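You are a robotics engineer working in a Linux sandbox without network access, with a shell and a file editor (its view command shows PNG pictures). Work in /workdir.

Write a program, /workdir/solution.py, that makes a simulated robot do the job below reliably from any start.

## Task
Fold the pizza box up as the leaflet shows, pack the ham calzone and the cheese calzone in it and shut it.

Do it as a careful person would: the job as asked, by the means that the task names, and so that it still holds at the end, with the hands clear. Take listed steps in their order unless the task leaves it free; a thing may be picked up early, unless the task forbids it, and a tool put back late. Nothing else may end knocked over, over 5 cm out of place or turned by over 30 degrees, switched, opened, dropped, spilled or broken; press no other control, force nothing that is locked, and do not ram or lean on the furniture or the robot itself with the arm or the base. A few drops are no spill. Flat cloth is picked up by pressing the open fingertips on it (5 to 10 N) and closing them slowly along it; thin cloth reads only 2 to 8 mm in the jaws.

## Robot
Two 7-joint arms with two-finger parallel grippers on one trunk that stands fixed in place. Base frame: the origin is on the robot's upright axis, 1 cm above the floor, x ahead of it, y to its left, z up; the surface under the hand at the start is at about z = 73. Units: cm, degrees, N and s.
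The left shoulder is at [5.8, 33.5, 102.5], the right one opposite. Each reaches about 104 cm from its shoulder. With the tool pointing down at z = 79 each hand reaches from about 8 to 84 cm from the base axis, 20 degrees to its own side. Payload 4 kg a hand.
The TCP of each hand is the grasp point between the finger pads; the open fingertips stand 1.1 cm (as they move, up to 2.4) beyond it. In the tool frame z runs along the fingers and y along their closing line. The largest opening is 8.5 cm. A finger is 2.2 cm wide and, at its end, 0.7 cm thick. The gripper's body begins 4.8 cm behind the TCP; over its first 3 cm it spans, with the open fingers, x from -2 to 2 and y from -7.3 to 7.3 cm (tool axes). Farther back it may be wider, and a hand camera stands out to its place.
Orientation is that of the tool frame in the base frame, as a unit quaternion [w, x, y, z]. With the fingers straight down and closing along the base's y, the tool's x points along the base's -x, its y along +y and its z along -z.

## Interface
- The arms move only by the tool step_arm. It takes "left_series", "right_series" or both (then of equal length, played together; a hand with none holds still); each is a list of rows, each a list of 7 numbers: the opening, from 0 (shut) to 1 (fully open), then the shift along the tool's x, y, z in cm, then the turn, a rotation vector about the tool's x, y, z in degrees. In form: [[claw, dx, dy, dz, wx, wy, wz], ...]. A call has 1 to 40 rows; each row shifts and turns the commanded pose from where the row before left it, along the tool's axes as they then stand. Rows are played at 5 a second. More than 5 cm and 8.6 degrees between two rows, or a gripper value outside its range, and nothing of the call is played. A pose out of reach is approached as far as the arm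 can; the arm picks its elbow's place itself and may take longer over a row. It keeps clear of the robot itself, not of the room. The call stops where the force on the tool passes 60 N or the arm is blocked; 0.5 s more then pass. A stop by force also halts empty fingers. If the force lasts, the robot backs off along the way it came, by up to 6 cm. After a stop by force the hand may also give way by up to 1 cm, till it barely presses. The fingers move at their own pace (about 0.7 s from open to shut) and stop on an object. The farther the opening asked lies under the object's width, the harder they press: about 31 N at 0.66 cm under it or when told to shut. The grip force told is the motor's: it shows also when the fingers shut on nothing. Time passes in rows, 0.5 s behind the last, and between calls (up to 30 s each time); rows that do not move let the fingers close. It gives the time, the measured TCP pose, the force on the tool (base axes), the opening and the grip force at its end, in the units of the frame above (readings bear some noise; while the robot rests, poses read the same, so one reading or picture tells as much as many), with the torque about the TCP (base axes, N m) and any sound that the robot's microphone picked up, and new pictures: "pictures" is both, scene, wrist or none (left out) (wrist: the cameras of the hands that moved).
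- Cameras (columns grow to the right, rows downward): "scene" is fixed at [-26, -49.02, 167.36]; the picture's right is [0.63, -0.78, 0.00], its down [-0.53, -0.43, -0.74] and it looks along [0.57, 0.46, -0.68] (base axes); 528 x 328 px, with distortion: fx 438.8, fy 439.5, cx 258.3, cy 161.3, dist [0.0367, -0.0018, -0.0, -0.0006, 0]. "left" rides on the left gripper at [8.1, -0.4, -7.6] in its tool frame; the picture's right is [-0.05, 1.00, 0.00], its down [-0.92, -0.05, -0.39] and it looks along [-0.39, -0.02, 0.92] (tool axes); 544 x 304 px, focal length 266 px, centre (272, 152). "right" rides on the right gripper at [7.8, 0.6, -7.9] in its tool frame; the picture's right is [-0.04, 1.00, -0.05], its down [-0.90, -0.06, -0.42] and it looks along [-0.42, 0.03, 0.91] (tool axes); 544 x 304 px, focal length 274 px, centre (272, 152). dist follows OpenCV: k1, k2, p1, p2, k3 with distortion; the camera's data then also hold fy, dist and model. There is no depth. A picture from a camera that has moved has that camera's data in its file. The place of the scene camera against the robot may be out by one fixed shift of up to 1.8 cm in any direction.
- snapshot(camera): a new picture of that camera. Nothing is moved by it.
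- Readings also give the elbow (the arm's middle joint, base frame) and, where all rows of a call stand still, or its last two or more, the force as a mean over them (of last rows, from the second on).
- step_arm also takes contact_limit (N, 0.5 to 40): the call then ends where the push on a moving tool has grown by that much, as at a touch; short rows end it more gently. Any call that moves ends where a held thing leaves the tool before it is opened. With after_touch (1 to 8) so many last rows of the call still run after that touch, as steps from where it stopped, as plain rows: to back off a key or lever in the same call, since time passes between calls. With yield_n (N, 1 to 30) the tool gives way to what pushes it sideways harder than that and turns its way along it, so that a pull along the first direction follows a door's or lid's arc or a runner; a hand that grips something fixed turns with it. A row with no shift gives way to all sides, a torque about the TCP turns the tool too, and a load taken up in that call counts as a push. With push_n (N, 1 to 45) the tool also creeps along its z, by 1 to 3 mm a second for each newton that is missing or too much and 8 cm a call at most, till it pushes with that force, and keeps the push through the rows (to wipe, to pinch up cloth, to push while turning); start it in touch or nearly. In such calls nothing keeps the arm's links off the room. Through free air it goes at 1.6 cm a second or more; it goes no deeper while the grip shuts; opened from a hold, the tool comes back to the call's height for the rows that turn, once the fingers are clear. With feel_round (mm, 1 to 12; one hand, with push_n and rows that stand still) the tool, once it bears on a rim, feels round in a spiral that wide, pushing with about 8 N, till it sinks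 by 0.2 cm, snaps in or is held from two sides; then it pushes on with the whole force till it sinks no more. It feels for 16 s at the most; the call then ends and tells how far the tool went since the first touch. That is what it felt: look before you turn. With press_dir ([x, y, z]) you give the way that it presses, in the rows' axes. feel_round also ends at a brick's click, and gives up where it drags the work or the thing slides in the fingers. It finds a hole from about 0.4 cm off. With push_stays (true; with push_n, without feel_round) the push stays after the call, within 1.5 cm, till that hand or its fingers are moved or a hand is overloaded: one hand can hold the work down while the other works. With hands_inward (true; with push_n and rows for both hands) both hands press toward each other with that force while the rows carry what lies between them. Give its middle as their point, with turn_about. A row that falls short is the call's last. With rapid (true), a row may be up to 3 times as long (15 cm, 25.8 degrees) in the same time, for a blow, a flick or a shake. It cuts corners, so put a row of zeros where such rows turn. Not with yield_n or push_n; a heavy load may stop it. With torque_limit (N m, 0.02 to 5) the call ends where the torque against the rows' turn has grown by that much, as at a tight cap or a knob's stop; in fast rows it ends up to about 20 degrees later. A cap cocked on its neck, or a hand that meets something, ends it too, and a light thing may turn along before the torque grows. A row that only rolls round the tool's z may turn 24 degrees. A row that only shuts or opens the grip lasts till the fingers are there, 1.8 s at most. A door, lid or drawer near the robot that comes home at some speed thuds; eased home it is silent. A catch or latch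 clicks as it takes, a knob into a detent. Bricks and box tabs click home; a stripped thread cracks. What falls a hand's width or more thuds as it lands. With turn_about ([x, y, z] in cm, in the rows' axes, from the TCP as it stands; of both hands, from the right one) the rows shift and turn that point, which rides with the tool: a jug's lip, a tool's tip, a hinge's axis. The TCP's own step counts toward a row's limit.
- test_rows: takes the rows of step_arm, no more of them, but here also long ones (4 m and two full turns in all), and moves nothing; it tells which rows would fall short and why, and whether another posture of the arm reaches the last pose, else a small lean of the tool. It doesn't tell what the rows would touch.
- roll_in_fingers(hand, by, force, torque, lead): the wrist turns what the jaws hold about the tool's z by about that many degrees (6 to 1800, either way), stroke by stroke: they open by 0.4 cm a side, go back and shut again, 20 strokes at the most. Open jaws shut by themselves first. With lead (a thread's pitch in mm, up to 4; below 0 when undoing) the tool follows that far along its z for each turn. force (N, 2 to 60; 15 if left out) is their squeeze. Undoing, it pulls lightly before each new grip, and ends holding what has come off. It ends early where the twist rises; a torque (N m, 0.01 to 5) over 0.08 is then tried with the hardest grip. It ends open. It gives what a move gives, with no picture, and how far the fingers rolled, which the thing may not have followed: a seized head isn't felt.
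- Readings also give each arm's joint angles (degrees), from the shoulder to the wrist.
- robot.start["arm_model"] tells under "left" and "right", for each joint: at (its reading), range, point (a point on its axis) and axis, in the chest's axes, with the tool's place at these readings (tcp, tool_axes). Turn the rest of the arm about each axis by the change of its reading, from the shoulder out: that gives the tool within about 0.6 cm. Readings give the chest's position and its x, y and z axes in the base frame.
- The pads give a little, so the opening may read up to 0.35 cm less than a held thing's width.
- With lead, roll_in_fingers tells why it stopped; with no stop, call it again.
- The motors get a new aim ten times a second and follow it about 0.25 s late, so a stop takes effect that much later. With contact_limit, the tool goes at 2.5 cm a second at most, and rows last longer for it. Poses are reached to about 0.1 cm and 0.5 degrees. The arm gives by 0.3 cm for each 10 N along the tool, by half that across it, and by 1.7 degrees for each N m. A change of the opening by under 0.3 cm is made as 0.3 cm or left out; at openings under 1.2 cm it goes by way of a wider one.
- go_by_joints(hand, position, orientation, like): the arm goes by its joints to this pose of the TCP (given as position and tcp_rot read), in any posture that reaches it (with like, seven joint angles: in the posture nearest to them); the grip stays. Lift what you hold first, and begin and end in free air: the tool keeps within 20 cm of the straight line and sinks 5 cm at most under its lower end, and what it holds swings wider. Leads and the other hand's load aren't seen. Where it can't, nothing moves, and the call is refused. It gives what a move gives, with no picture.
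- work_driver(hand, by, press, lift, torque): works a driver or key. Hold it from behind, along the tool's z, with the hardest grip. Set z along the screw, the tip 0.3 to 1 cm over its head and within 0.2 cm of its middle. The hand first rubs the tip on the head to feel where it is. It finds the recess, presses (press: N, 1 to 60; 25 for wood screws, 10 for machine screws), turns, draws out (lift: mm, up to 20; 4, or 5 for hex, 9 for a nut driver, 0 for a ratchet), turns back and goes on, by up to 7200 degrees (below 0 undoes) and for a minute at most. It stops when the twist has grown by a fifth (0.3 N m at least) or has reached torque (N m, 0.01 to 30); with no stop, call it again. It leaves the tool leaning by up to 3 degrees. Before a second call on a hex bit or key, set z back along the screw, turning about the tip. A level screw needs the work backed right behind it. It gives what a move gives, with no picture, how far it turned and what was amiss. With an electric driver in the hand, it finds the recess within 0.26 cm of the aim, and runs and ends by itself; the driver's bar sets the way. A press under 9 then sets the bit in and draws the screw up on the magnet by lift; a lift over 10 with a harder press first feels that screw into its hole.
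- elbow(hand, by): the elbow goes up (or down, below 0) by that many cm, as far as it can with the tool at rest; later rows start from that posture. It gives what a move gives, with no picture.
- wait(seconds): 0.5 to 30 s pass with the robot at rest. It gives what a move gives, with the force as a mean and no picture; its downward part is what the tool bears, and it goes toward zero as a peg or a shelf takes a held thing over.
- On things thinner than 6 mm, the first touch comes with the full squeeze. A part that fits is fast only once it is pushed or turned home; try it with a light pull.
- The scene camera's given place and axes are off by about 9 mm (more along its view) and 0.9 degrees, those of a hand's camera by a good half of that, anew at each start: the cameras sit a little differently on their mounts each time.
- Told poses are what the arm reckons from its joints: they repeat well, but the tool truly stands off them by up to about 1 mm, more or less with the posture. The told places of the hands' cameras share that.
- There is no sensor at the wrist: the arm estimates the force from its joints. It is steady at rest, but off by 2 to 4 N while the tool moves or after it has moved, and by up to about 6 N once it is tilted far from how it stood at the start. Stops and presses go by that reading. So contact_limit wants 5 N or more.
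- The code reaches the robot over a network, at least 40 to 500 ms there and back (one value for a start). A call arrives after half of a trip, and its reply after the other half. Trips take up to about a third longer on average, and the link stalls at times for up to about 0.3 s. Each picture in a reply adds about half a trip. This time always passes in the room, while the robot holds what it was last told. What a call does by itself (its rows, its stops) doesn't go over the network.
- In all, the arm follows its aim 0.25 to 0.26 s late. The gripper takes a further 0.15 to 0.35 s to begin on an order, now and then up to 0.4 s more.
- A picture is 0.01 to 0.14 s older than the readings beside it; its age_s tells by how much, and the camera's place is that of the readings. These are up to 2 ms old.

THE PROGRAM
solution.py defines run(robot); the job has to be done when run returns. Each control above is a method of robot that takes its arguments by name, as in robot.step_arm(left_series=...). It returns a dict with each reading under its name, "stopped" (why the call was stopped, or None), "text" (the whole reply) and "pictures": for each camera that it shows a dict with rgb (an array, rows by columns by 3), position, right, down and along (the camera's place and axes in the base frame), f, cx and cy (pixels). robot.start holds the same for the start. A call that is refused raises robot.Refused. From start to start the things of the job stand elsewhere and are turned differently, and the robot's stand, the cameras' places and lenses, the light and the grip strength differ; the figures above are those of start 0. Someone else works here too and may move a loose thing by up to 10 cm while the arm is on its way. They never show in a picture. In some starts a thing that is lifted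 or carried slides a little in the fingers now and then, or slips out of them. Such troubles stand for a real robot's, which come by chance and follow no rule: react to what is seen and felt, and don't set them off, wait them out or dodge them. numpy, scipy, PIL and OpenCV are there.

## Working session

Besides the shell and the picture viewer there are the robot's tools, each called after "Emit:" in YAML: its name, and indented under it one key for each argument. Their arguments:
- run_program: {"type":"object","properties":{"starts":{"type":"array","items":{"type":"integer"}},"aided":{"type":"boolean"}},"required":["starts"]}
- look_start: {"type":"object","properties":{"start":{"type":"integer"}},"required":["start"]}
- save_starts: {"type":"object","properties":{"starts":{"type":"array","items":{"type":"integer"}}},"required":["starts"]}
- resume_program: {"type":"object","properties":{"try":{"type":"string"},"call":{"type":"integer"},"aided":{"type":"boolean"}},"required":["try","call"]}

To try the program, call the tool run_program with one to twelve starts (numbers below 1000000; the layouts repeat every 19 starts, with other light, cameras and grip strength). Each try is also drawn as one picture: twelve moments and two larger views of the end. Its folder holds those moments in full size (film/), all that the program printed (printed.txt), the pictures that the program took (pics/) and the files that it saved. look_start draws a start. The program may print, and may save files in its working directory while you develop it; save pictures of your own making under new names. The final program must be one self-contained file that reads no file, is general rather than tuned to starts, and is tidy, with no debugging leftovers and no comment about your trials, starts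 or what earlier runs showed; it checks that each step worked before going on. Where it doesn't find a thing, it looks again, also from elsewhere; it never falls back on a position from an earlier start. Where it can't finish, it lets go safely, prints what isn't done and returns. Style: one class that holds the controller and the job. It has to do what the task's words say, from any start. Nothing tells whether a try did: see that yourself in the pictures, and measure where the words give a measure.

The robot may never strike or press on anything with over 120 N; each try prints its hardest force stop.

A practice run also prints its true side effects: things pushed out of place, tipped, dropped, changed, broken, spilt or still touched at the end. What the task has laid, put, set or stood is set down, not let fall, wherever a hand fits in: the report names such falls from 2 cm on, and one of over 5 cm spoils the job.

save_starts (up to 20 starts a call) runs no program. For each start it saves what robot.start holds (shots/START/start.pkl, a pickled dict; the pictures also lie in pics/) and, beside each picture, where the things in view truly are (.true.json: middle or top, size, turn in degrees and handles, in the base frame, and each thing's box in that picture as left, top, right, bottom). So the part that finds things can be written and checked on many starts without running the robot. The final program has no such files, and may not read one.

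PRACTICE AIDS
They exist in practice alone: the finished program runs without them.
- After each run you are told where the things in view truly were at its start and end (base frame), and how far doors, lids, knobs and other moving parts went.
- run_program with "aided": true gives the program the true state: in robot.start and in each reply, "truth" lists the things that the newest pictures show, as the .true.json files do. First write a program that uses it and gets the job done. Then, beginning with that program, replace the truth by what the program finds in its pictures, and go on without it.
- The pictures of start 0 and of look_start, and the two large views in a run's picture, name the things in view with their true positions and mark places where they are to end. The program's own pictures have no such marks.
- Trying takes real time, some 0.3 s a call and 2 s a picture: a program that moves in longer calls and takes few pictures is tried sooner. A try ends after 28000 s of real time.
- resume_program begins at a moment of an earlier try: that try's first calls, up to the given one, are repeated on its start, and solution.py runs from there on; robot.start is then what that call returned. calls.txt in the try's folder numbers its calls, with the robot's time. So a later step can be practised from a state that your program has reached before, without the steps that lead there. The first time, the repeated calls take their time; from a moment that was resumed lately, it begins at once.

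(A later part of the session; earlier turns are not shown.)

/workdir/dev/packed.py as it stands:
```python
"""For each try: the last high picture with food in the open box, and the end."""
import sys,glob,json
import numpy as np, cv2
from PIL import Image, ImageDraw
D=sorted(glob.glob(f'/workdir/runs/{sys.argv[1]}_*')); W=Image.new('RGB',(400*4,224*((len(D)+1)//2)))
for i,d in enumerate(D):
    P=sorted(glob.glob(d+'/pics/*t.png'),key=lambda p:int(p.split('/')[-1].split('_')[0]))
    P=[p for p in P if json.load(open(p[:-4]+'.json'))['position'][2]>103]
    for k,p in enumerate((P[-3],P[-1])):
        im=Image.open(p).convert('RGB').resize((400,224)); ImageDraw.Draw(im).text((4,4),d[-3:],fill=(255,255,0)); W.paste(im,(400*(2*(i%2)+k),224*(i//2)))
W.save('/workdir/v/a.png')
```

View /workdir/v/a.png

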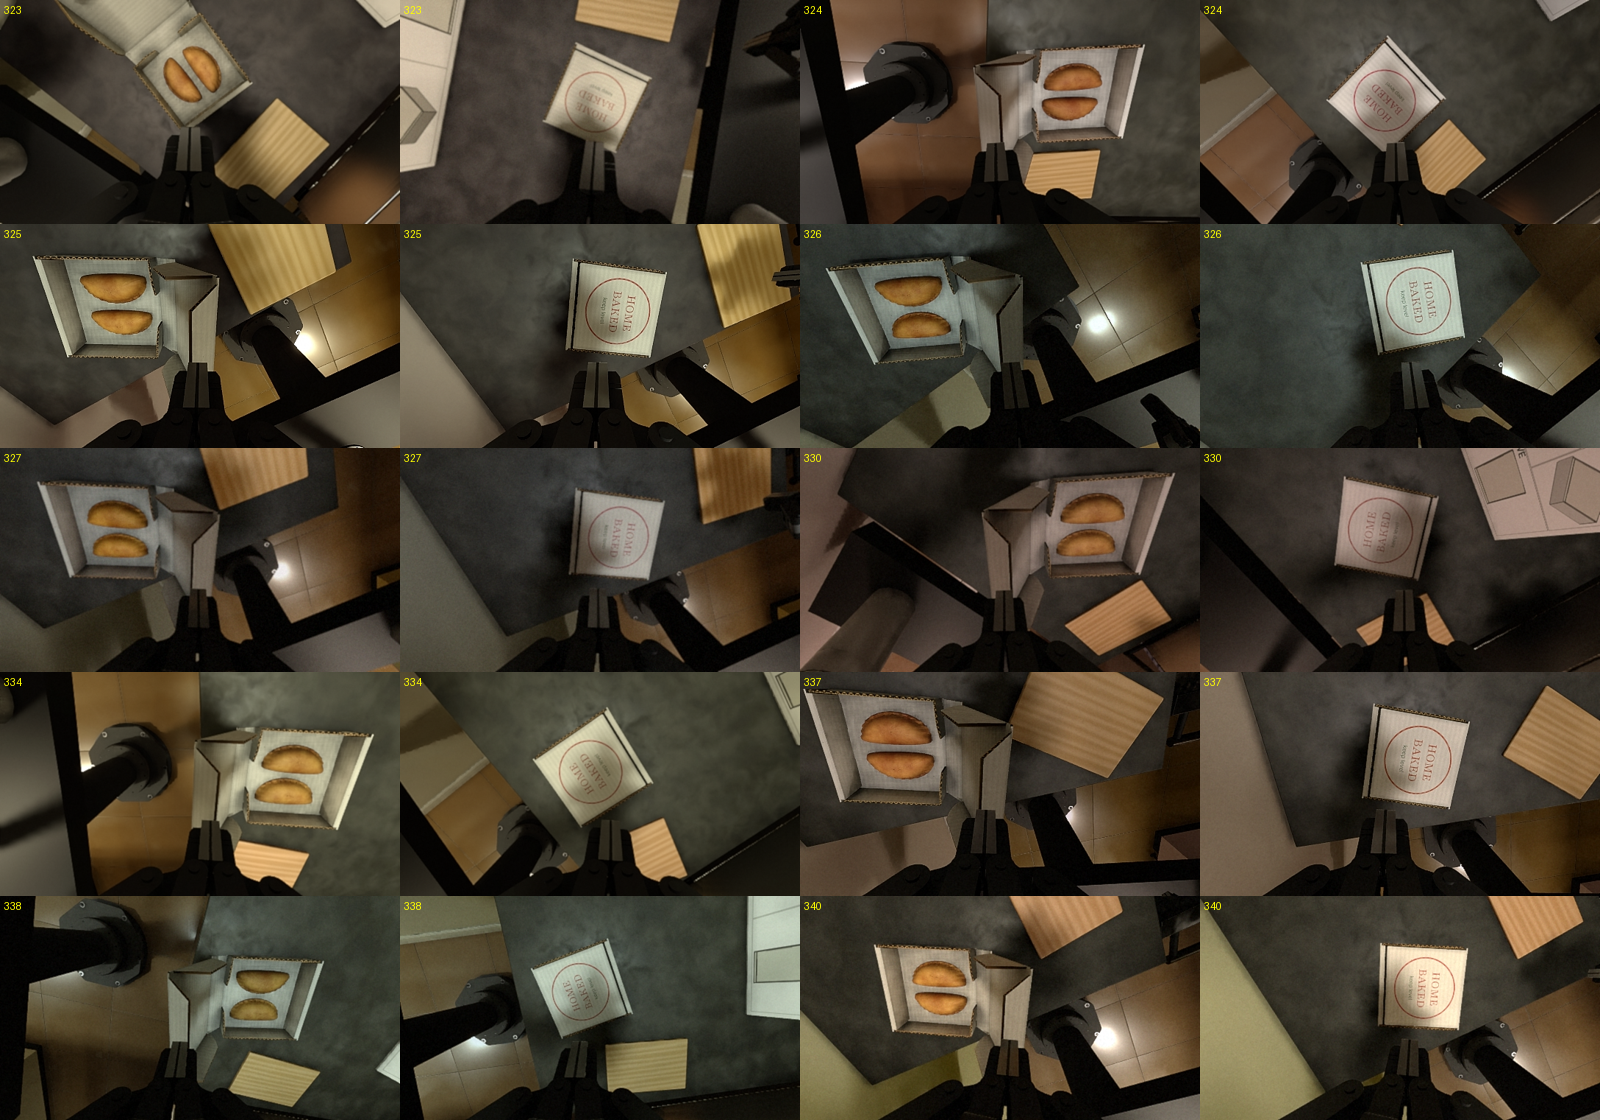

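Emit:
run_program:
  starts: [328,329,331,332,333,335,336,339,341]

```text
start 328: the program ran to its end; ended at 1307 s after 430 calls; force stops 0; side effects: none; picture: runs/107_start328/film.png
truly, at the start (base frame, cm): pizza box middle [57.9, 16.2, 74.8], turned 1.0 degrees; ham calzone middle [57.4, -10.8, 76.9], turned 21.0 degrees; pizza box inside top [57.9, 16.4, 75.0], turned 1.0 degrees; cheese calzone middle [68.7, -9.7, 76.9], turned 48.0 degrees; pizza box left back ear middle [47.9, 25.8, 74.8], turned to 0.0 degrees (shut 90.0, open 0.0); baking board middle [63.3, -11.8, 75.2], turned -88.0 degrees; pizza box left lid wing middle [48.6, 35.5, 74.8], turned to 0.0 degrees (shut 90.0, open 0.0); pizza box back wall middle [57.6, 26.1, 74.8], turned to -0.0 degrees (shut 90.0, open 0.0); pizza box left side middle [48.0, 16.0, 74.8], turned to 0.0 degrees (shut 90.0, open 0.0); pizza box lid middle [57.4, 35.4, 74.8], turned to 0.0 degrees (shut 90.0, open 0.0); pizza box inner wall middle [58.2, 1.5, 74.8], turned to 0.0 degrees (shut 90.0, open 0.0); pizza box lid flap middle [57.3, 44.2, 74.8], turned to 0.0 degrees (shut 90.0, open 0.0); pizza box wall top middle [58.1, 3.9, 74.8], turned to 0.0 degrees (shut 90.0, open 0.0); pizza box right back ear middle [67.4, 26.2, 74.8], turned to 0.0 degrees (shut 90.0, open 0.0); pizza box right lid wing middle [66.3, 35.8, 74.8], turned to 0.0 degrees (shut 90.0, open 0.0); pizza box left front ear middle [48.3, 6.0, 74.8], turned to -0.0 degrees (shut 90.0, open 0.0)
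truly, at the end (base frame, cm): pizza box inside top [59.9, 11.7, 75.0], turned 113.0 degrees; pizza box back wall middle [52.9, 8.7, 77.0], turned to 87.0 degrees (shut 90.0, open 0.0); pizza box lid middle [59.4, 11.4, 79.2], turned to 92.0 degrees (shut 90.0, open 0.0); pizza box wall top middle [66.8, 14.6, 79.1], turned to 93.9 degrees (shut 90.0, open 0.0); pizza box right side middle [57.0, 18.8, 77.0], turned to 89.8 degrees (shut 90.0, open 0.0); pizza box lid flap middle [66.0, 14.3, 77.7], turned to 87.2 degrees (shut 90.0, open 0.0); pizza box inner wall middle [66.4, 14.5, 77.0], turned to 85.1 degrees (shut 90.0, open 0.0); pizza box front wall middle [67.1, 14.8, 77.0], turned to 89.3 degrees (shut 90.0, open 0.0); pizza box left lid wing middle [62.5, 4.9, 77.6], turned to 89.5 degrees (shut 90.0, open 0.0); pizza box left side middle [63.1, 4.7, 77.0], turned to 90.1 degrees (shut 90.0, open 0.0); baking board middle [63.3, -11.8, 75.2], turned -88.0 degrees
truly, parts that move: pizza box left back ear turns from 90 (shut) to 0 (open) degrees: 0 at the start, -78 to 155.1 on the way, 89.3 at the end; pizza box left lid wing turns from 90 (shut) to 0 (open) degrees: 0 at the start, 0 to 163.1 on the way, 89.5 at the end; pizza box back wall turns from 90 (shut) to 0 (open) degrees: -0 at the start, -0.2 to 90.6 on the way, 87 at the end; pizza box left side turns from 90 (shut) to 0 (open) degrees: 0 at the start, 0 to 160.6 on the way, 90.1 at the end; pizza box lid turns from 90 (shut) to 0 (open) degrees: 0 at the start, -24.3 to 92 on the way, 92 at the end; pizza box inner wall turns from 90 (shut) to 0 (open) degrees: 0 at the start, -3.9 to 110.1 on the way, 85.1 at the end; pizza box lid flap turns from 90 (shut) to 0 (open) degrees: 0 at the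 start, 0 to 109 on the way, 87.2 at the end; pizza box wall top turns from 90 (shut) to 0 (open) degrees: 0 at the start, 0 to 98.1 on the way, 93.9 at the end

start 329: the program ran to its end; ended at 1076 s after 403 calls; force stops 0; side effects: none; picture: runs/107_start329/film.png
truly, at the start (base frame, cm): pizza box middle [43.0, 18.3, 75.0], turned -45.0 degrees; ham calzone middle [51.7, -8.1, 77.2], turned 126.0 degrees; pizza box inside top [43.1, 18.4, 75.2], turned -45.0 degrees; cheese calzone middle [41.5, -10.2, 77.2], turned 56.0 degrees; pizza box left lid wing middle [50.5, 38.3, 75.0], turned to 0.0 degrees (shut 90.0, open 0.0); pizza box lid middle [56.5, 31.8, 75.0], turned to 0.0 degrees (shut 90.0, open 0.0); pizza box left back ear middle [43.0, 32.1, 75.0], turned to 0.0 degrees (shut 90.0, open 0.0); pizza box back wall middle [49.9, 25.3, 75.0], turned to -0.0 degrees (shut 90.0, open 0.0); pizza box lid flap middle [62.8, 38.1, 75.0], turned to 0.0 degrees (shut 90.0, open 0.0); pizza box right lid wing middle [62.9, 25.8, 75.0], turned to 0.0 degrees (shut 90.0, open 0.0); pizza box left side middle [36.0, 25.3, 75.0], turned to 0.0 degrees (shut 90.0, open 0.0); pizza box right back ear middle [56.8, 18.3, 75.0], turned to 0.0 degrees (shut 90.0, open 0.0); baking board middle [46.7, -8.9, 75.4], turned -88.0 degrees; pizza box right front ear middle [42.8, 4.3, 75.0], turned to -0.0 degrees (shut 90.0, open 0.0); pizza box right side middle [49.9, 11.4, 75.0], turned to 0.0 degrees (shut 90.0, open 0.0); pizza box left front ear middle [28.9, 18.2, 75.0], turned to -0.0 degrees (shut 90.0, open 0.0)
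truly, at the end (base frame, cm): pizza box inside top [46.0, 14.0, 75.2], turned 104.0 degrees; pizza box back wall middle [38.6, 12.2, 77.2], turned to 87.0 degrees (shut 90.0, open 0.0); pizza box left lid wing middle [47.4, 7.1, 77.8], turned to 93.9 degrees (shut 90.0, open 0.0); pizza box left side middle [48.0, 6.7, 77.2], turned to 90.3 degrees (shut 90.0, open 0.0); baking board middle [46.7, -8.9, 75.4], turned -88.0 degrees; pizza box lid middle [45.4, 13.9, 79.4], turned to 92.5 degrees (shut 90.0, open 0.0); pizza box wall top middle [53.3, 15.9, 79.4], turned to 90.0 degrees (shut 90.0, open 0.0); pizza box right lid wing middle [44.0, 21.0, 77.8], turned to 89.6 degrees (shut 90.0, open 0.0); pizza box lid flap middle [52.5, 15.7, 77.8], turned to 86.8 degrees (shut 90.0, open 0.0); pizza box right side middle [44.3, 21.5, 77.2], turned to 89.7 degrees (shut 90.0, open 0.0); pizza box inner wall middle [52.9, 15.8, 77.2], turned to 89.1 degrees (shut 90.0, open 0.0); pizza box front wall middle [53.6, 15.9, 77.2], turned to 89.3 degrees (shut 90.0, open 0.0); box leaflet middle [84.5, 17.6, 88.2], turned -85.0 degrees
truly, parts that move: pizza box left lid wing turns from 90 (shut) to 0 (open) degrees: 0 at the start, 0 to 170.4 on the way, 93.9 at the end; pizza box lid turns from 90 (shut) to 0 (open) degrees: 0 at the start, -13.8 to 92.5 on the way, 92.5 at the end; pizza box left back ear turns from 90 (shut) to 0 (open) degrees: 0 at the start, -77.7 to 157.9 on the way, 89.4 at the end; pizza box back wall turns from 90 (shut) to 0 (open) degrees: -0 at the start, -0.1 to 90.6 on the way, 87 at the end; pizza box lid flap turns from 90 (shut) to 0 (open) degrees: 0 at the start, 0 to 107.3 on the way, 86.8 at the end; pizza box right lid wing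 turns from 90 (shut) to 0 (open) degrees: 0 at the start, 0 to 172 on the way, 89.6 at the end; pizza box left side turns from 90 (shut) to 0 (open) degrees: 0 at the start, 0 to 161.1 on the way, 90.3 at the end; pizza box right back ear turns from 90 (shut) to 0 (open) degrees: 0 at the start, -76.5 to 156.7 on the way, 89.3 at the end

start 331: the program ran to its end; ended at 1403 s after 441 calls; force stops 0; side effects: none; picture: runs/107_start331/film.png
truly, at the start (base frame, cm): pizza box middle [40.5, 12.3, 74.8], turned -89.0 degrees; ham calzone middle [53.9, -9.2, 77.0], turned 110.0 degrees; pizza box inside top [40.7, 12.3, 75.0], turned -89.0 degrees; cheese calzone middle [43.9, -10.2, 77.0], turned -165.0 degrees; baking board middle [49.1, -10.7, 75.2], turned -89.0 degrees; pizza box left back ear middle [50.2, 22.2, 74.8], turned to 0.0 degrees (shut 90.0, open 0.0); pizza box left side middle [40.4, 22.1, 74.8], turned to 0.0 degrees (shut 90.0, open 0.0); pizza box left lid wing middle [59.8, 21.4, 74.8], turned to 0.0 degrees (shut 90.0, open 0.0); pizza box back wall middle [50.4, 12.4, 74.8], turned to -0.0 degrees (shut 90.0, open 0.0); pizza box right back ear middle [50.4, 2.7, 74.8], turned to 0.0 degrees (shut 90.0, open 0.0); pizza box right side middle [40.7, 2.5, 74.8], turned to 0.0 degrees (shut 90.0, open 0.0); pizza box left front ear middle [30.4, 22.0, 74.8], turned to -0.0 degrees (shut 90.0, open 0.0); pizza box lid middle [59.7, 12.6, 74.8], turned to -0.0 degrees (shut 90.0, open 0.0); pizza box right lid wing middle [60.1, 3.7, 74.8], turned to 0.0 degrees (shut 90.0, open 0.0); pizza box front wall middle [30.7, 12.2, 74.8], turned to -0.0 degrees (shut 90.0, open 0.0); pizza box wall top middle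 [28.2, 12.2, 74.8], turned to -0.0 degrees (shut 90.0, open 0.0)
truly, at the end (base frame, cm): pizza box inside top [45.3, 14.8, 75.0], turned 173.0 degrees; baking board middle [49.1, -10.8, 75.2], turned -89.0 degrees; pizza box back wall middle [44.4, 7.2, 77.0], turned to 87.0 degrees (shut 90.0, open 0.0); pizza box left back ear middle [49.7, 7.1, 77.0], turned to 89.3 degrees (shut 90.0, open 0.0); pizza box wall top middle [46.1, 22.3, 79.1], turned to 90.6 degrees (shut 90.0, open 0.0); pizza box lid middle [45.2, 14.2, 79.2], turned to 92.3 degrees (shut 90.0, open 0.0); pizza box lid flap middle [46.1, 21.4, 77.6], turned to 87.0 degrees (shut 90.0, open 0.0); pizza box inner wall middle [46.1, 21.9, 77.0], turned to 88.4 degrees (shut 90.0, open 0.0); pizza box right lid wing middle [38.2, 15.4, 77.6], turned to 93.7 degrees (shut 90.0, open 0.0); pizza box front wall middle [46.2, 22.6, 77.0], turned to 89.3 degrees (shut 90.0, open 0.0); pizza box left lid wing middle [52.4, 13.7, 77.6], turned to 90.8 degrees (shut 90.0, open 0.0); pizza box right side middle [37.7, 15.8, 77.0], turned to 89.3 degrees (shut 90.0, open 0.0); pizza box left side middle [52.9, 14.1, 77.0], turned to 89.7 degrees (shut 90.0, open 0.0)
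truly, parts that move: pizza box left back ear turns from 90 (shut) to 0 (open) degrees: 0 at the start, -41.3 to 155.1 on the way, 89.3 at the end; pizza box left side turns from 90 (shut) to 0 (open) degrees: 0 at the start, 0 to 148.5 on the way, 89.7 at the end; pizza box left lid wing turns from 90 (shut) to 0 (open) degrees: 0 at the start, 0 to 169.3 on the way, 90.8 at the end; pizza box back wall turns from 90 (shut) to 0 (open) degrees: -0 at the start, -0.3 to 90.6 on the way, 87 at the end; pizza box right back ear turns from 90 (shut) to 0 (open) degrees: 0 at the start, -77 to 148.7 on the way, 89.3 at the end; pizza box right side turns from 90 (shut) to 0 (open) degrees: 0 at the start, 0 to 160.3 on the way, 89.3 at the end; pizza box left front ear turns from 90 (shut) to 0 (open) degrees: -0 at the start, -41.3 to 149.2 on the way, 89.5 at the end; pizza box lid turns from 90 (shut) to 0 (open) degrees: -0 at the start, -13.3 to 92.3 on the way, 92.3 at the end

start 332: the program ran to its end; ended at 1245 s after 441 calls; force stops 0; side effects: none; picture: runs/107_start332/film.png
truly, at the start (base frame, cm): pizza box middle [60.4, 13.9, 73.3], turned 9.0 degrees; ham calzone middle [70.4, -17.6, 75.4], turned -117.0 degrees; pizza box inside top [60.4, 14.1, 73.5], turned 9.0 degrees; cheese calzone middle [60.5, -12.7, 75.4], turned 69.0 degrees; pizza box left back ear middle [49.2, 22.1, 73.3], turned to 0.0 degrees (shut 90.0, open 0.0); pizza box left lid wing middle [48.7, 31.8, 73.3], turned to 0.0 degrees (shut 90.0, open 0.0); pizza box back wall middle [58.9, 23.7, 73.3], turned to -0.0 degrees (shut 90.0, open 0.0); pizza box lid middle [57.5, 32.8, 73.3], turned to 0.0 degrees (shut 90.0, open 0.0); pizza box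 left side middle [50.7, 12.4, 73.3], turned to 0.0 degrees (shut 90.0, open 0.0); pizza box lid flap middle [56.1, 41.6, 73.3], turned to 0.0 degrees (shut 90.0, open 0.0); pizza box right back ear middle [68.6, 25.1, 73.3], turned to 0.0 degrees (shut 90.0, open 0.0); pizza box right lid wing middle [66.2, 34.5, 73.3], turned to 0.0 degrees (shut 90.0, open 0.0); pizza box left front ear middle [52.2, 2.5, 73.3], turned to -0.0 degrees (shut 90.0, open 0.0); pizza box right side middle [70.1, 15.4, 73.3], turned to 0.0 degrees (shut 90.0, open 0.0); pizza box front wall middle [61.9, 4.2, 73.3], turned to -0.0 degrees (shut 90.0, open 0.0); pizza box wall top middle [62.3, 1.8, 73.3], turned to 0.0 degrees (shut 90.0, open 0.0)
truly, at the end (base frame, cm): pizza box middle [61.7, 6.7, 73.3], turned 90.0 degrees; ham calzone middle [61.4, 9.5, 74.8], turned -178.0 degrees; pizza box inside top [61.6, 6.7, 73.5], turned 90.0 degrees; cheese calzone middle [61.0, 3.4, 74.8], turned -179.0 degrees; pizza box right side middle [61.8, 14.4, 75.5], turned to 89.9 degrees (shut 90.0, open 0.0); pizza box right lid wing middle [61.3, 13.8, 76.1], turned to 93.9 degrees (shut 90.0, open 0.0); pizza box lid middle [61.0, 6.7, 77.7], turned to 92.2 degrees (shut 90.0, open 0.0); pizza box back wall middle [53.9, 6.8, 75.5], turned to 87.0 degrees (shut 90.0, open 0.0); pizza box wall top middle [69.1, 6.7, 77.6], turned to 94.0 degrees (shut 90.0, open 0.0); pizza box left lid wing middle [61.3, -0.5, 76.1], turned to 90.2 degrees (shut 90.0, open 0.0); pizza box left back ear middle [54.3, 1.5, 75.5], turned to 89.3 degrees (shut 90.0, open 0.0); pizza box left side middle [61.7, -0.9, 75.5], turned to 89.7 degrees (shut 90.0, open 0.0); pizza box lid flap middle [68.2, 6.7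, 76.1], turned to 87.1 degrees (shut 90.0, open 0.0); pizza box inner wall middle [68.7, 6.7, 75.5], turned to 85.0 degrees (shut 90.0, open 0.0); pizza box front wall middle [69.4, 6.7, 75.5], turned to 89.3 degrees (shut 90.0, open 0.0); baking board middle [65.1, -15.7, 73.7], turned -96.0 degrees
truly, parts that move: pizza box left back ear turns from 90 (shut) to 0 (open) degrees: 0 at the start, -77.3 to 155.6 on the way, 89.3 at the end; pizza box left lid wing turns from 90 (shut) to 0 (open) degrees: 0 at the start, 0 to 167.6 on the way, 90.2 at the end; pizza box back wall turns from 90 (shut) to 0 (open) degrees: -0 at the start, -0.1 to 90.6 on the way, 87 at the end; pizza box lid turns from 90 (shut) to 0 (open) degrees: 0 at the start, -13.6 to 92.2 on the way, 92.2 at the end; pizza box left side turns from 90 (shut) to 0 (open) degrees: 0 at the start, 0 to 160.4 on the way, 89.7 at the end; pizza box lid flap turns from 90 (shut) to 0 (open) degrees: 0 at the start, 0 to 105.1 on the way, 87.1 at the end; pizza box right back ear turns from 90 (shut) to 0 (open) degrees: 0 at the start, -54.7 to 153.7 on the way, 89.3 at the end; pizza box right lid wing turns from 90 (shut) to 0 (open) degrees: 0 at the start, 0 to 170.6 on the way, 93.9 at the end

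start 333: the program ran to its end; ended at 1235 s after 426 calls; force stops 0; side effects: none; picture: runs/107_start333/film.png
truly, at the start (base frame, cm): pizza box middle [50.1, 11.2, 73.7], turned -59.0 degrees; ham calzone middle [65.9, -8.0, 75.9], turned -34.0 degrees; pizza box inside top [50.3, 11.3, 73.8], turned -59.0 degrees; cheese calzone middle [74.9, -9.8, 75.9], turned 115.0 degrees; pizza box left lid wing middle [62.2, 28.8, 73.7], turned to 0.0 degrees (shut 90.0, open 0.0); pizza box left back ear middle [53.4, 24.7, 73.7], turned to 0.0 degrees (shut 90.0, open 0.0); pizza box lid middle [66.5, 21.1, 73.7], turned to 0.0 degrees (shut 90.0, open 0.0); pizza box back wall middle [58.5, 16.3, 73.7], turned to -0.0 degrees (shut 90.0, open 0.0); pizza box left side middle [45.0, 19.6, 73.7], turned to 0.0 degrees (shut 90.0, open 0.0); pizza box lid flap middle [74.1, 25.7, 73.7], turned to 0.0 degrees (shut 90.0, open 0.0); pizza box right lid wing middle [71.3, 13.7, 73.7], turned to 0.0 degrees (shut 90.0, open 0.0); pizza box right front ear middle [46.6, -2.4, 73.7], turned to -0.0 degrees (shut 90.0, open 0.0); pizza box right back ear middle [63.5, 7.9, 73.7], turned to 0.0 degrees (shut 90.0, open 0.0); pizza box left front ear middle [36.5, 14.4, 73.7], turned to -0.0 degrees (shut 90.0, open 0.0); baking board middle [70.3, -9.8, 74.1], turned -98.0 degrees; pizza box right side middle [55.2, 2.8, 73.7], turned to 0.0 degrees (shut 90.0, open 0.0)
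truly, at the end (base frame, cm): pizza box inside top [52.0, 10.3, 73.8], turned 158.0 degrees; pizza box back wall middle [49.1, 3.2, 75.8], turned to 87.0 degrees (shut 90.0, open 0.0); pizza box lid middle [51.8, 9.8, 78.1], turned to 92.3 degrees (shut 90.0, open 0.0); pizza box left lid wing middle [58.5, 7.3, 76.4], turned to 89.8 degrees (shut 90.0, open 0.0); pizza box wall top middle [54.8, 17.3, 78.0], turned to 93.8 degrees (shut 90.0, open 0.0); pizza box left side middle [59.1, 7.6, 75.8], turned to 90.4 degrees (shut 90.0, open 0.0); pizza box lid flap middle [54.5, 16.5, 76.4], turned to 87.0 degrees (shut 90.0, open 0.0); pizza box right side middle [44.9, 13.3, 75.8], turned to 89.6 degrees (shut 90.0, open 0.0); pizza box inner wall middle [54.7, 16.9, 75.8], turned to 85.2 degrees (shut 90.0, open 0.0); pizza box front wall middle [54.9, 17.6, 75.8], turned to 89.3 degrees (shut 90.0, open 0.0); baking board middle [70.3, -9.8, 74.1], turned -98.0 degrees
truly, parts that move: pizza box left lid wing turns from 90 (shut) to 0 (open) degrees: 0 at the start, 0 to 165.4 on the way, 89.8 at the end; pizza box left back ear turns from 90 (shut) to 0 (open) degrees: 0 at the start, -78.9 to 156.3 on the way, 89.4 at the end; pizza box lid turns from 90 (shut) to 0 (open) degrees: 0 at the start, -19.6 to 92.3 on the way, 92.3 at the end; pizza box back wall turns from 90 (shut) to 0 (open) degrees: -0 at the start, -0.4 to 90.6 on the way, 87 at the end; pizza box left side turns from 90 (shut) to 0 (open) degrees: 0 at the start, 0 to 161.3 on the way, 90.4 at the end; pizza box lid flap turns from 90 (shut) to 0 (open) degrees: 0 at the start, 0 to 101.2 on the way, 87 at the end; pizza box right lid wing turns from 90 (shut) to 0 (open) degrees: 0 at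 the start, 0 to 169.9 on the way, 93.4 at the end; pizza box right front ear turns from 90 (shut) to 0 (open) degrees: -0 at the start, -77.7 to 155.2 on the way, 89.5 at the end

start 335: the program ran to its end; ended at 1211 s after 408 calls; force stops 0; side effects: none; picture: runs/107_start335/film.png
truly, at the start (base frame, cm): pizza box middle [54.7, 13.1, 75.1], turned -98.0 degrees; ham calzone middle [65.6, -7.0, 77.2], turned 45.0 degrees; pizza box inside top [54.9, 13.1, 75.2], turned -98.0 degrees; cheese calzone middle [74.1, -13.3, 77.2], turned -152.0 degrees; pizza box left front ear middle [46.1, 24.2, 75.1], turned to -0.0 degrees (shut 90.0, open 0.0); pizza box left side middle [56.1, 22.8, 75.1], turned to 0.0 degrees (shut 90.0, open 0.0); pizza box front wall middle [45.0, 14.5, 75.1], turned to -0.0 degrees (shut 90.0, open 0.0); pizza box wall top middle [42.5, 14.8, 75.1], turned to -0.0 degrees (shut 90.0, open 0.0); pizza box inner wall middle [40.1, 15.1, 75.1], turned to -0.0 degrees (shut 90.0, open 0.0); pizza box left back ear middle [65.7, 21.5, 75.1], turned to 0.0 degrees (shut 90.0, open 0.0); pizza box right front ear middle [43.5, 4.8, 75.1], turned to -0.0 degrees (shut 90.0, open 0.0); pizza box back wall middle [64.5, 11.8, 75.1], turned to -0.0 degrees (shut 90.0, open 0.0); pizza box right side middle [53.4, 3.4, 75.1], turned to 0.0 degrees (shut 90.0, open 0.0); pizza box right back ear middle [63.1, 2.1, 75.1], turned to 0.0 degrees (shut 90.0, open 0.0); pizza box left lid wing middle [75.2, 19.2, 75.1], turned to 0.0 degrees (shut 90.0, open 0.0); pizza box lid middle [73.7, 10.5, 75.1], turned to 0.0 degrees (shut 90.0, open 0.0)
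truly, at the end (base frame, cm): pizza box inside top [50.3, 2.6, 75.2], turned -8.0 degrees; pizza box wall top middle [49.3, -4.9, 79.4], turned to 91.7 degrees (shut 90.0, open 0.0); pizza box lid middle [50.4, 3.1, 79.3], turned to 93.2 degrees (shut 90.0, open 0.0); pizza box lid flap middle [49.4, -4.1, 77.6], turned to 86.2 degrees (shut 90.0, open 0.0); pizza box inner wall middle [49.3, -4.5, 77.2], turned to 87.4 degrees (shut 90.0, open 0.0); pizza box front wall middle [49.2, -5.2, 77.2], turned to 89.3 degrees (shut 90.0, open 0.0); pizza box left side middle [42.7, 3.4, 77.2], turned to 90.1 degrees (shut 90.0, open 0.0); pizza box right lid wing middle [57.5, 1.8, 77.7], turned to 90.1 degrees (shut 90.0, open 0.0); pizza box right side middle [57.9, 1.3, 77.2], turned to 89.6 degrees (shut 90.0, open 0.0); pizza box back wall middle [51.3, 10.1, 77.2], turned to 87.1 degrees (shut 90.0, open 0.0); baking board middle [71.0, -10.7, 75.4], turned -113.0 degrees
truly, parts that move: pizza box left front ear turns from 90 (shut) to 0 (open) degrees: -0 at the start, -78.9 to 157.5 on the way, 89.5 at the end; pizza box left side turns from 90 (shut) to 0 (open) degrees: 0 at the start, 0 to 161 on the way, 90.1 at the end; pizza box front wall turns from 90 (shut) to 0 (open) degrees: -0 at the start, -0 to 90.6 on the way, 89.3 at the end; pizza box wall top turns from 90 (shut) to 0 (open) degrees: -0 at the start, -0 to 98.1 on the way, 91.7 at the end; pizza box inner wall turns from 90 (shut) to 0 (open) degrees: -0 at the start, -1.8 to 101.7 on the way, 87.4 at the end; pizza box left back ear turns from 90 (shut) to 0 (open) degrees: 0 at the start, -78.9 to 156.8 on the way, 89.3 at the end; pizza box right front ear turns from 90 (shut) to 0 (open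) degrees: -0 at the start, -78.1 to 157.4 on the way, 89.5 at the end; pizza box back wall turns from 90 (shut) to 0 (open) degrees: -0 at the start, -0.1 to 90.6 on the way, 87.1 at the end

start 336: the program ran to its end; ended at 1291 s after 438 calls; force stops 0; side effects: none; picture: runs/107_start336/film.png
truly, at the start (base frame, cm): pizza box middle [56.8, 14.8, 73.4], turned -101.0 degrees; ham calzone middle [70.0, -11.2, 75.5], turned 156.0 degrees; pizza box inside top [56.9, 14.8, 73.6], turned -101.0 degrees; cheese calzone middle [81.3, -9.4, 75.5], turned -67.0 degrees; pizza box left front ear middle [48.9, 26.4, 73.4], turned to -0.0 degrees (shut 90.0, open 0.0); pizza box front wall middle [47.1, 16.7, 73.4], turned to -0.0 degrees (shut 90.0, open 0.0); pizza box wall top middle [44.7, 17.2, 73.4], turned to -0.0 degrees (shut 90.0, open 0.0); pizza box inner wall middle [42.3, 17.7, 73.4], turned to -0.0 degrees (shut 90.0, open 0.0); pizza box left side middle [58.7, 24.4, 73.4], turned to 0.0 degrees (shut 90.0, open 0.0); pizza box right front ear middle [45.0, 7.2, 73.4], turned to -0.0 degrees (shut 90.0, open 0.0); pizza box left back ear middle [68.3, 22.5, 73.4], turned to 0.0 degrees (shut 90.0, open 0.0); pizza box right side middle [54.8, 5.2, 73.4], turned to 0.0 degrees (shut 90.0, open 0.0); pizza box back wall middle [66.4, 12.9, 73.4], turned to -0.0 degrees (shut 90.0, open 0.0); pizza box right back ear middle [64.4, 3.3, 73.4], turned to 0.0 degrees (shut 90.0, open 0.0); pizza box left lid wing middle [77.5, 19.6, 73.4], turned to 0.0 degrees (shut 90.0, open 0.0); pizza box lid middle [75.5, 11.0, 73.4], turned to 0.0 degrees (shut 90.0, open 0.0)
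truly, at the end (base frame, cm): pizza box middle [51.4, 0.8, 73.4], turned -22.0 degrees; pizza box inside top [51.5, 1.0, 73.6], turned -22.0 degrees; pizza box wall top middle [48.7, -6.0, 77.8], turned to 89.2 degrees (shut 90.0, open 0.0); pizza box lid middle [51.7, 1.5, 77.8], turned to 92.6 degrees (shut 90.0, open 0.0); pizza box lid flap middle [49.0, -5.2, 76.1], turned to 86.7 degrees (shut 90.0, open 0.0); pizza box inner wall middle [48.9, -5.7, 75.6], turned to 89.8 degrees (shut 90.0, open 0.0); pizza box left lid wing middle [44.9, 3.9, 76.2], turned to 89.9 degrees (shut 90.0, open 0.0); pizza box front wall middle [48.6, -6.3, 75.6], turned to 89.3 degrees (shut 90.0, open 0.0); pizza box left side middle [44.3, 3.6, 75.6], turned to 89.2 degrees (shut 90.0, open 0.0); pizza box right lid wing middle [58.3, -1.4, 76.2], turned to 89.7 degrees (shut 90.0, open 0.0); pizza box right side middle [58.6, -2.0, 75.6], turned to 90.2 degrees (shut 90.0, open 0.0); pizza box back wall middle [54.3, 8.0, 75.6], turned to 87.0 degrees (shut 90.0, open 0.0); baking board middle [75.4, -11.7, 73.8], turned 98.0 degrees
truly, parts that move: pizza box left front ear turns from 90 (shut) to 0 (open) degrees: -0 at the start, -78.9 to 151.6 on the way, 89.5 at the end; pizza box front wall turns from 90 (shut) to 0 (open) degrees: -0 at the start, -0 to 90.6 on the way, 89.3 at the end; pizza box wall top turns from 90 (shut) to 0 (open) degrees: -0 at the start, -0.1 to 98.2 on the way, 89.2 at the end; pizza box inner wall turns from 90 (shut) to 0 (open) degrees: -0 at the start, -3.7 to 111 on the way, 89.8 at the end; pizza box left side turns from 90 (shut) to 0 (open) degrees: 0 at the start, 0 to 160.9 on the way, 89.2 at the end; pizza box right front ear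 turns from 90 (shut) to 0 (open) degrees: -0 at the start, -77.5 to 154.9 on the way, 89.5 at the end; pizza box left back ear turns from 90 (shut) to 0 (open) degrees: 0 at the start, -78.9 to 152 on the way, 89.3 at the end; pizza box right side turns from 90 (shut) to 0 (open) degrees: 0 at the start, 0 to 160.5 on the way, 90.2 at the end

start 339: the program ran to its end; ended at 1338 s after 497 calls; force stops 0; side effects: none; picture: runs/107_start339/film.png
truly, at the start (base frame, cm): pizza box middle [41.1, 16.0, 73.5], turned -69.0 degrees; ham calzone middle [44.8, -5.9, 75.6], turned 60.0 degrees; pizza box inside top [41.3, 16.1, 73.6], turned -69.0 degrees; cheese calzone middle [35.4, -6.0, 75.6], turned -45.0 degrees; pizza box left lid wing middle [56.0, 31.3, 73.5], turned to 0.0 degrees (shut 90.0, open 0.0); pizza box lid middle [58.9, 22.9, 73.5], turned to 0.0 degrees (shut 90.0, open 0.0); pizza box lid flap middle [67.2, 26.1, 73.5], turned to 0.0 degrees (shut 90.0, open 0.0); pizza box back wall middle [50.3, 19.6, 73.5], turned to -0.0 degrees (shut 90.0, open 0.0); pizza box left back ear middle [46.7, 28.7, 73.5], turned to 0.0 degrees (shut 90.0, open 0.0); pizza box right lid wing middle [62.4, 14.8, 73.5], turned to 0.0 degrees (shut 90.0, open 0.0); pizza box right back ear middle [53.7, 10.4, 73.5], turned to 0.0 degrees (shut 90.0, open 0.0); baking board middle [41.6, -7.6, 73.8], turned -82.0 degrees; pizza box left side middle [37.5, 25.1, 73.5], turned to 0.0 degrees (shut 90.0, open 0.0); pizza box right side middle [44.7, 6.8, 73.5], turned to 0.0 degrees (shut 90.0, open 0.0); pizza box right front ear middle [35.3, 3.2, 73.5], turned to -0.0 degrees (shut 90.0, open 0.0); box leaflet middle [89.6, 17.0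, 86.6], turned -81.0 degrees
truly, at the end (base frame, cm): pizza box middle [38.7, 13.9, 73.5], turned -89.0 degrees; ham calzone middle [39.2, 11.2, 74.9], turned 1.0 degrees; pizza box inside top [38.8, 13.9, 73.6], turned -89.0 degrees; cheese calzone middle [38.7, 17.2, 74.9], turned 2.0 degrees; pizza box left side middle [38.5, 21.6, 75.7], turned to 90.0 degrees (shut 90.0, open 0.0); pizza box left lid wing middle [38.9, 21.2, 76.2], turned to 89.7 degrees (shut 90.0, open 0.0); pizza box wall top middle [31.3, 13.8, 77.8], turned to 90.8 degrees (shut 90.0, open 0.0); pizza box lid middle [39.4, 14.0, 77.9], turned to 92.5 degrees (shut 90.0, open 0.0); pizza box lid flap middle [32.1, 13.8, 76.2], turned to 86.9 degrees (shut 90.0, open 0.0); pizza box front wall middle [31.0, 13.8, 75.7], turned to 89.3 degrees (shut 90.0, open 0.0); pizza box inner wall middle [31.7, 13.8, 75.7], turned to 88.2 degrees (shut 90.0, open 0.0); pizza box left back ear middle [45.9, 19.3, 75.6], turned to 89.3 degrees (shut 90.0, open 0.0); pizza box right front ear middle [31.4, 8.8, 75.7], turned to 89.5 degrees (shut 90.0, open 0.0); pizza box right lid wing middle [39.2, 6.9, 76.2], turned to 95.0 degrees (shut 90.0, open 0.0); pizza box right side middle [38.8, 6.3, 75.7], turned to 89.3 degrees (shut 90.0, open 0.0); pizza box back wall middle [46.4, 14.1, 75.7], turned to 87.0 degrees (shut 90.0, open 0.0)
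truly, parts that move: pizza box left lid wing turns from 90 (shut) to 0 (open) degrees: 0 at the start, 0 to 168.1 on the way, 89.7 at the end; pizza box lid turns from 90 (shut) to 0 (open) degrees: 0 at the start, -4.4 to 92.5 on the way, 92.5 at the end; pizza box lid flap turns from 90 (shut) to 0 (open) degrees: 0 at the start, 0 to 107.6 on the way, 86.9 at the end; pizza box back wall turns from 90 (shut) to 0 (open) degrees: -0 at the start, -0.3 to 90.6 on the way, 87 at the end; pizza box left back ear turns from 90 (shut) to 0 (open) degrees: 0 at the start, -77.9 to 158.9 on the way, 89.3 at the end; pizza box right lid wing turns from 90 (shut) to 0 (open) degrees: 0 at the start, 0 to 172 on the way, 95 at the end; pizza box right back ear turns from 90 (shut) to 0 (open) degrees: 0 at the start, -78.4 to 152.5 on the way, 89.3 at the end; pizza box left side turns from 90 (shut) to 0 (open) degrees: 0 at the start, 0 to 160.6 on the way, 90 at the end

start 341: the program ran to its end; ended at 1410 s after 454 calls; force stops 0; side effects: none; picture: runs/107_start341/film.png
truly, at the start (base frame, cm): pizza box middle [59.9, 13.5, 74.8], turned -103.0 degrees; ham calzone middle [56.7, -7.2, 76.8], turned -83.0 degrees; pizza box inside top [60.1, 13.5, 74.9], turned -103.0 degrees; cheese calzone middle [63.6, -14.4, 76.8], turned 78.0 degrees; baking board middle [61.6, -11.0, 75.1], turned -118.0 degrees; pizza box inner wall middle [45.5, 16.8, 74.8], turned to -0.0 degrees (shut 90.0, open 0.0); pizza box wall top middle [47.9, 16.2, 74.8], turned to -0.0 degrees (shut 90.0, open 0.0); pizza box front wall middle [50.3, 15.7, 74.8], turned to -0.0 degrees (shut 90.0, open 0.0); pizza box right front ear middle [48.0, 6.2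, 74.8], turned to -0.0 degrees (shut 90.0, open 0.0); pizza box left front ear middle [52.3, 25.3, 74.8], turned to -0.0 degrees (shut 90.0, open 0.0); pizza box right side middle [57.8, 3.9, 74.8], turned to 0.0 degrees (shut 90.0, open 0.0); pizza box left side middle [62.1, 23.1, 74.8], turned to 0.0 degrees (shut 90.0, open 0.0); pizza box right back ear middle [67.3, 1.8, 74.8], turned to 0.0 degrees (shut 90.0, open 0.0); pizza box back wall middle [69.5, 11.3, 74.8], turned to -0.0 degrees (shut 90.0, open 0.0); pizza box left back ear middle [71.6, 20.9, 74.8], turned to 0.0 degrees (shut 90.0, open 0.0)
truly, at the end (base frame, cm): pizza box middle [62.6, 12.4, 74.8], turned 68.0 degrees; ham calzone middle [63.1, 15.7, 76.2], turned -22.0 degrees; pizza box inside top [62.4, 12.5, 74.9], turned 68.0 degrees; cheese calzone middle [61.1, 10.0, 76.2], turned 157.0 degrees; pizza box right back ear middle [57.8, 20.0, 76.9], turned to 89.3 degrees (shut 90.0, open 0.0); pizza box right lid wing middle [64.9, 19.2, 77.5], turned to 92.6 degrees (shut 90.0, open 0.0); pizza box back wall middle [55.4, 15.4, 77.0], turned to 87.0 degrees (shut 90.0, open 0.0); pizza box right side middle [65.5, 19.5, 77.0], turned to 90.0 degrees (shut 90.0, open 0.0); pizza box lid middle [61.9, 12.7, 79.2], turned to 92.4 degrees (shut 90.0, open 0.0); pizza box left lid wing middle [59.5, 5.9, 77.5], turned to 89.2 degrees (shut 90.0, open 0.0); pizza box left side middle [59.7, 5.3, 77.0], turned to 90.3 degrees (shut 90.0, open 0.0); pizza box wall top middle [69.4, 9.6, 79.1], turned to 93.6 degrees (shut 90.0, open 0.0); pizza box left back ear middle [53.8, 10.4, 76.9], turned to 89.4 degrees (shut 90.0, open 0.0); pizza box lid flap middle [68.6, 9.9, 77.5], turned to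 86.9 degrees (shut 90.0, open 0.0); pizza box inner wall middle [69.0, 9.8, 76.9], turned to 85.4 degrees (shut 90.0, open 0.0); pizza box front wall middle [69.7, 9.5, 77.0], turned to 89.3 degrees (shut 90.0, open 0.0)
truly, parts that move: pizza box inner wall turns from 90 (shut) to 0 (open) degrees: -0 at the start, -1.9 to 110 on the way, 85.4 at the end; pizza box wall top turns from 90 (shut) to 0 (open) degrees: -0 at the start, -0.3 to 98.2 on the way, 93.6 at the end; pizza box front wall turns from 90 (shut) to 0 (open) degrees: -0 at the start, -0 to 90.6 on the way, 89.3 at the end; pizza box right front ear turns from 90 (shut) to 0 (open) degrees: -0 at the start, -74 to 157.4 on the way, 89.5 at the end; pizza box left front ear turns from 90 (shut) to 0 (open) degrees: -0 at the start, -78.1 to 148.4 on the way, 89.5 at the end; pizza box right side turns from 90 (shut) to 0 (open) degrees: 0 at the start, 0 to 159.5 on the way, 90 at the end; pizza box left side turns from 90 (shut) to 0 (open) degrees: 0 at the start, 0 to 160.7 on the way, 90.3 at the end; pizza box right back ear turns from 90 (shut) to 0 (open) degrees: 0 at the start, -74 to 152.5 on the way, 89.3 at the end
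```

```bash
cd /workdir && cmp solution.py /tmp/sol_105.py && echo same; wc -c runs/107_*/printed.txt; dev/py packed.py 107; ls -la v/a.png; wc -l solution.py
```

```text
same
0 runs/107_start328/printed.txt
0 runs/107_start329/printed.txt
0 runs/107_start331/printed.txt
0 runs/107_start332/printed.txt
0 runs/107_start333/printed.txt
0 runs/107_start335/printed.txt
0 runs/107_start336/printed.txt
0 runs/107_start339/printed.txt
0 runs/107_start341/printed.txt
0 total
-rw-r--r-- 1 agent agent 2028132 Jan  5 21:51 v/a.png
1656 solution.py
```

View /workdir/v/a.png

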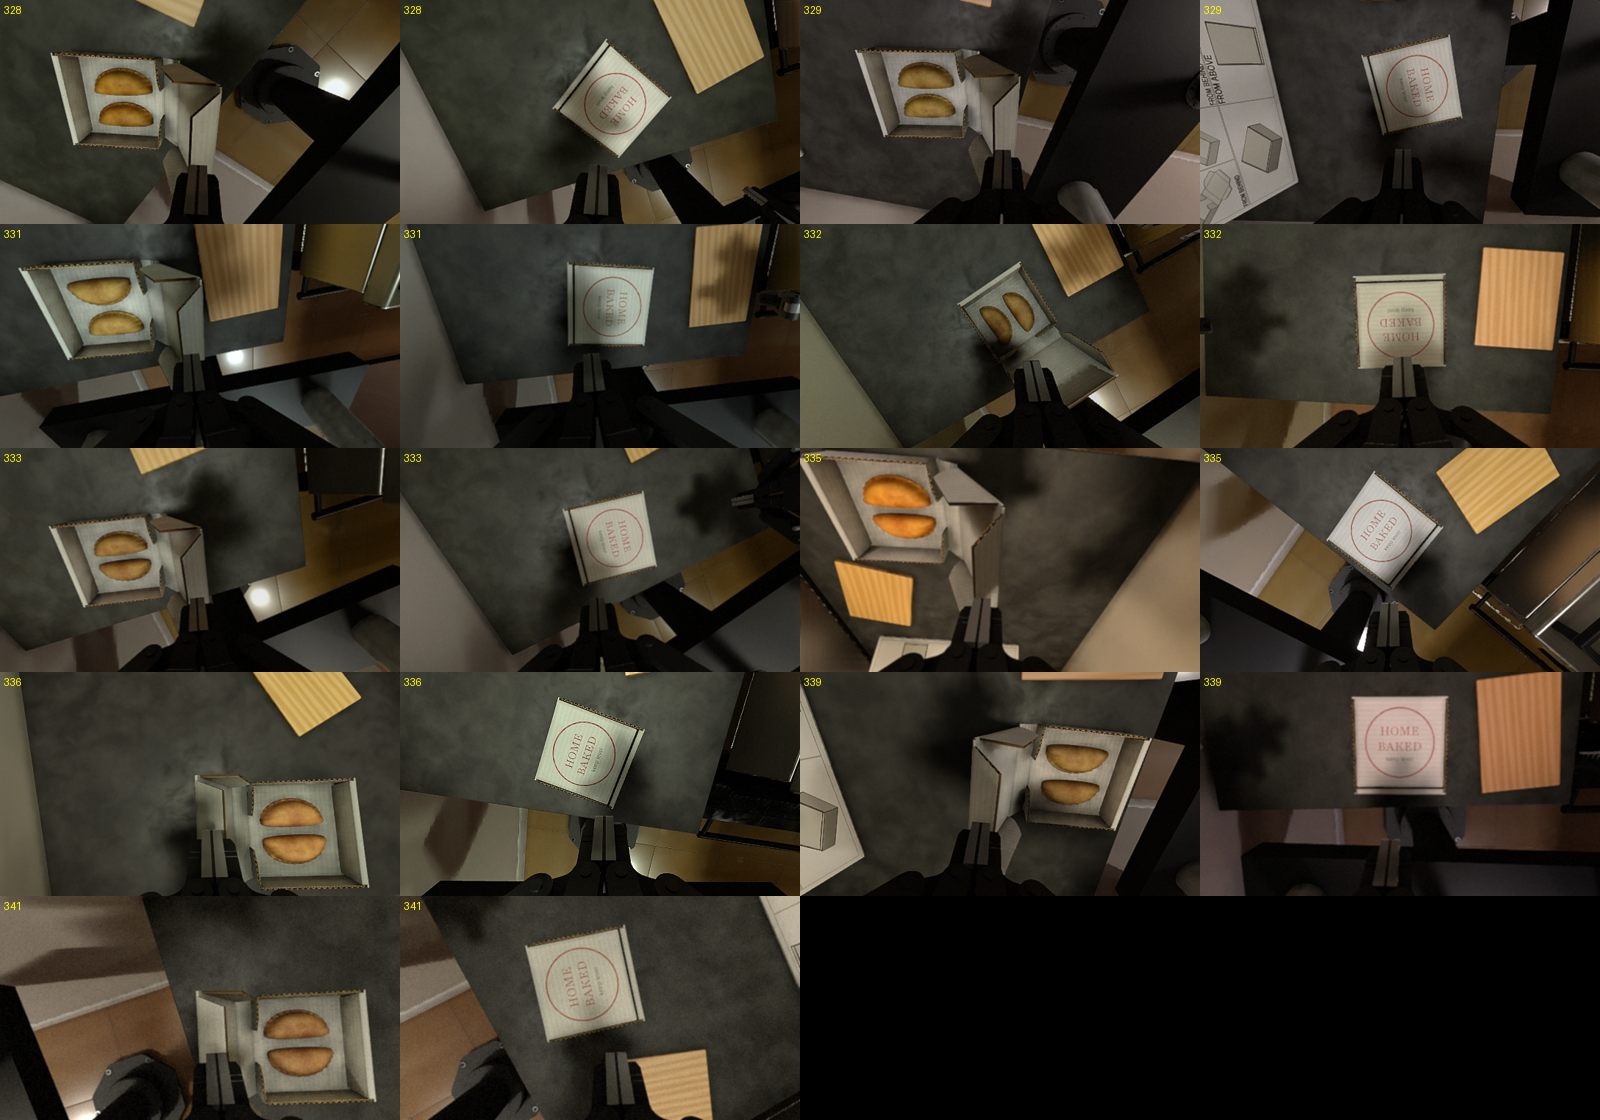

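```bash
cd /workdir && grep -nE "open\(|imwrite|imread|np\.save|pickle|truth|\.save\(|^class |^def |^import |^from " solution.py; grep -niE "start [0-9]|trial|run [0-9]|debug|TODO" solution.py
```

```text
9:from contextlib import suppress
10:from functools import partial
11:from itertools import chain, product
12:from types import SimpleNamespace
14:import cv2
15:import numpy as np
16:from scipy.ndimage import gaussian_filter, grey_erosion
17:from scipy.spatial.transform import Rotation
77:def cos(angle):
81:def sin(angle):
85:def norm(vectors):
89:def unit(vectors):
93:def bearing(vectors):
98:def turn(axis, angles):
104:def attitude(heading, lean=0, toward=0):
109:def attitudes(headings, towards, leans=(14, 28)):
115:def face_normal(outline):
119:def along_line(corners, spacing):
126:class PizzaBoxPacker:
1649:def run(robot):
1596:            todo = [name for name, (_, least) in stage.items() if self.folds[name] < least]
1597:            if not todo:
1600:                raise RuntimeError(f"the box is not folded ({', '.join(todo)}): {trouble}")
1601:            phase = TRAY_STEPS if todo[0] in TRAY_STEPS else LID_STEPS
1605:                    self.make_reachable(todo, later)
1606:                while todo:
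1607:                    steps = {name: self.step(name) for name in todo}
1612:                    todo.remove(name)
```

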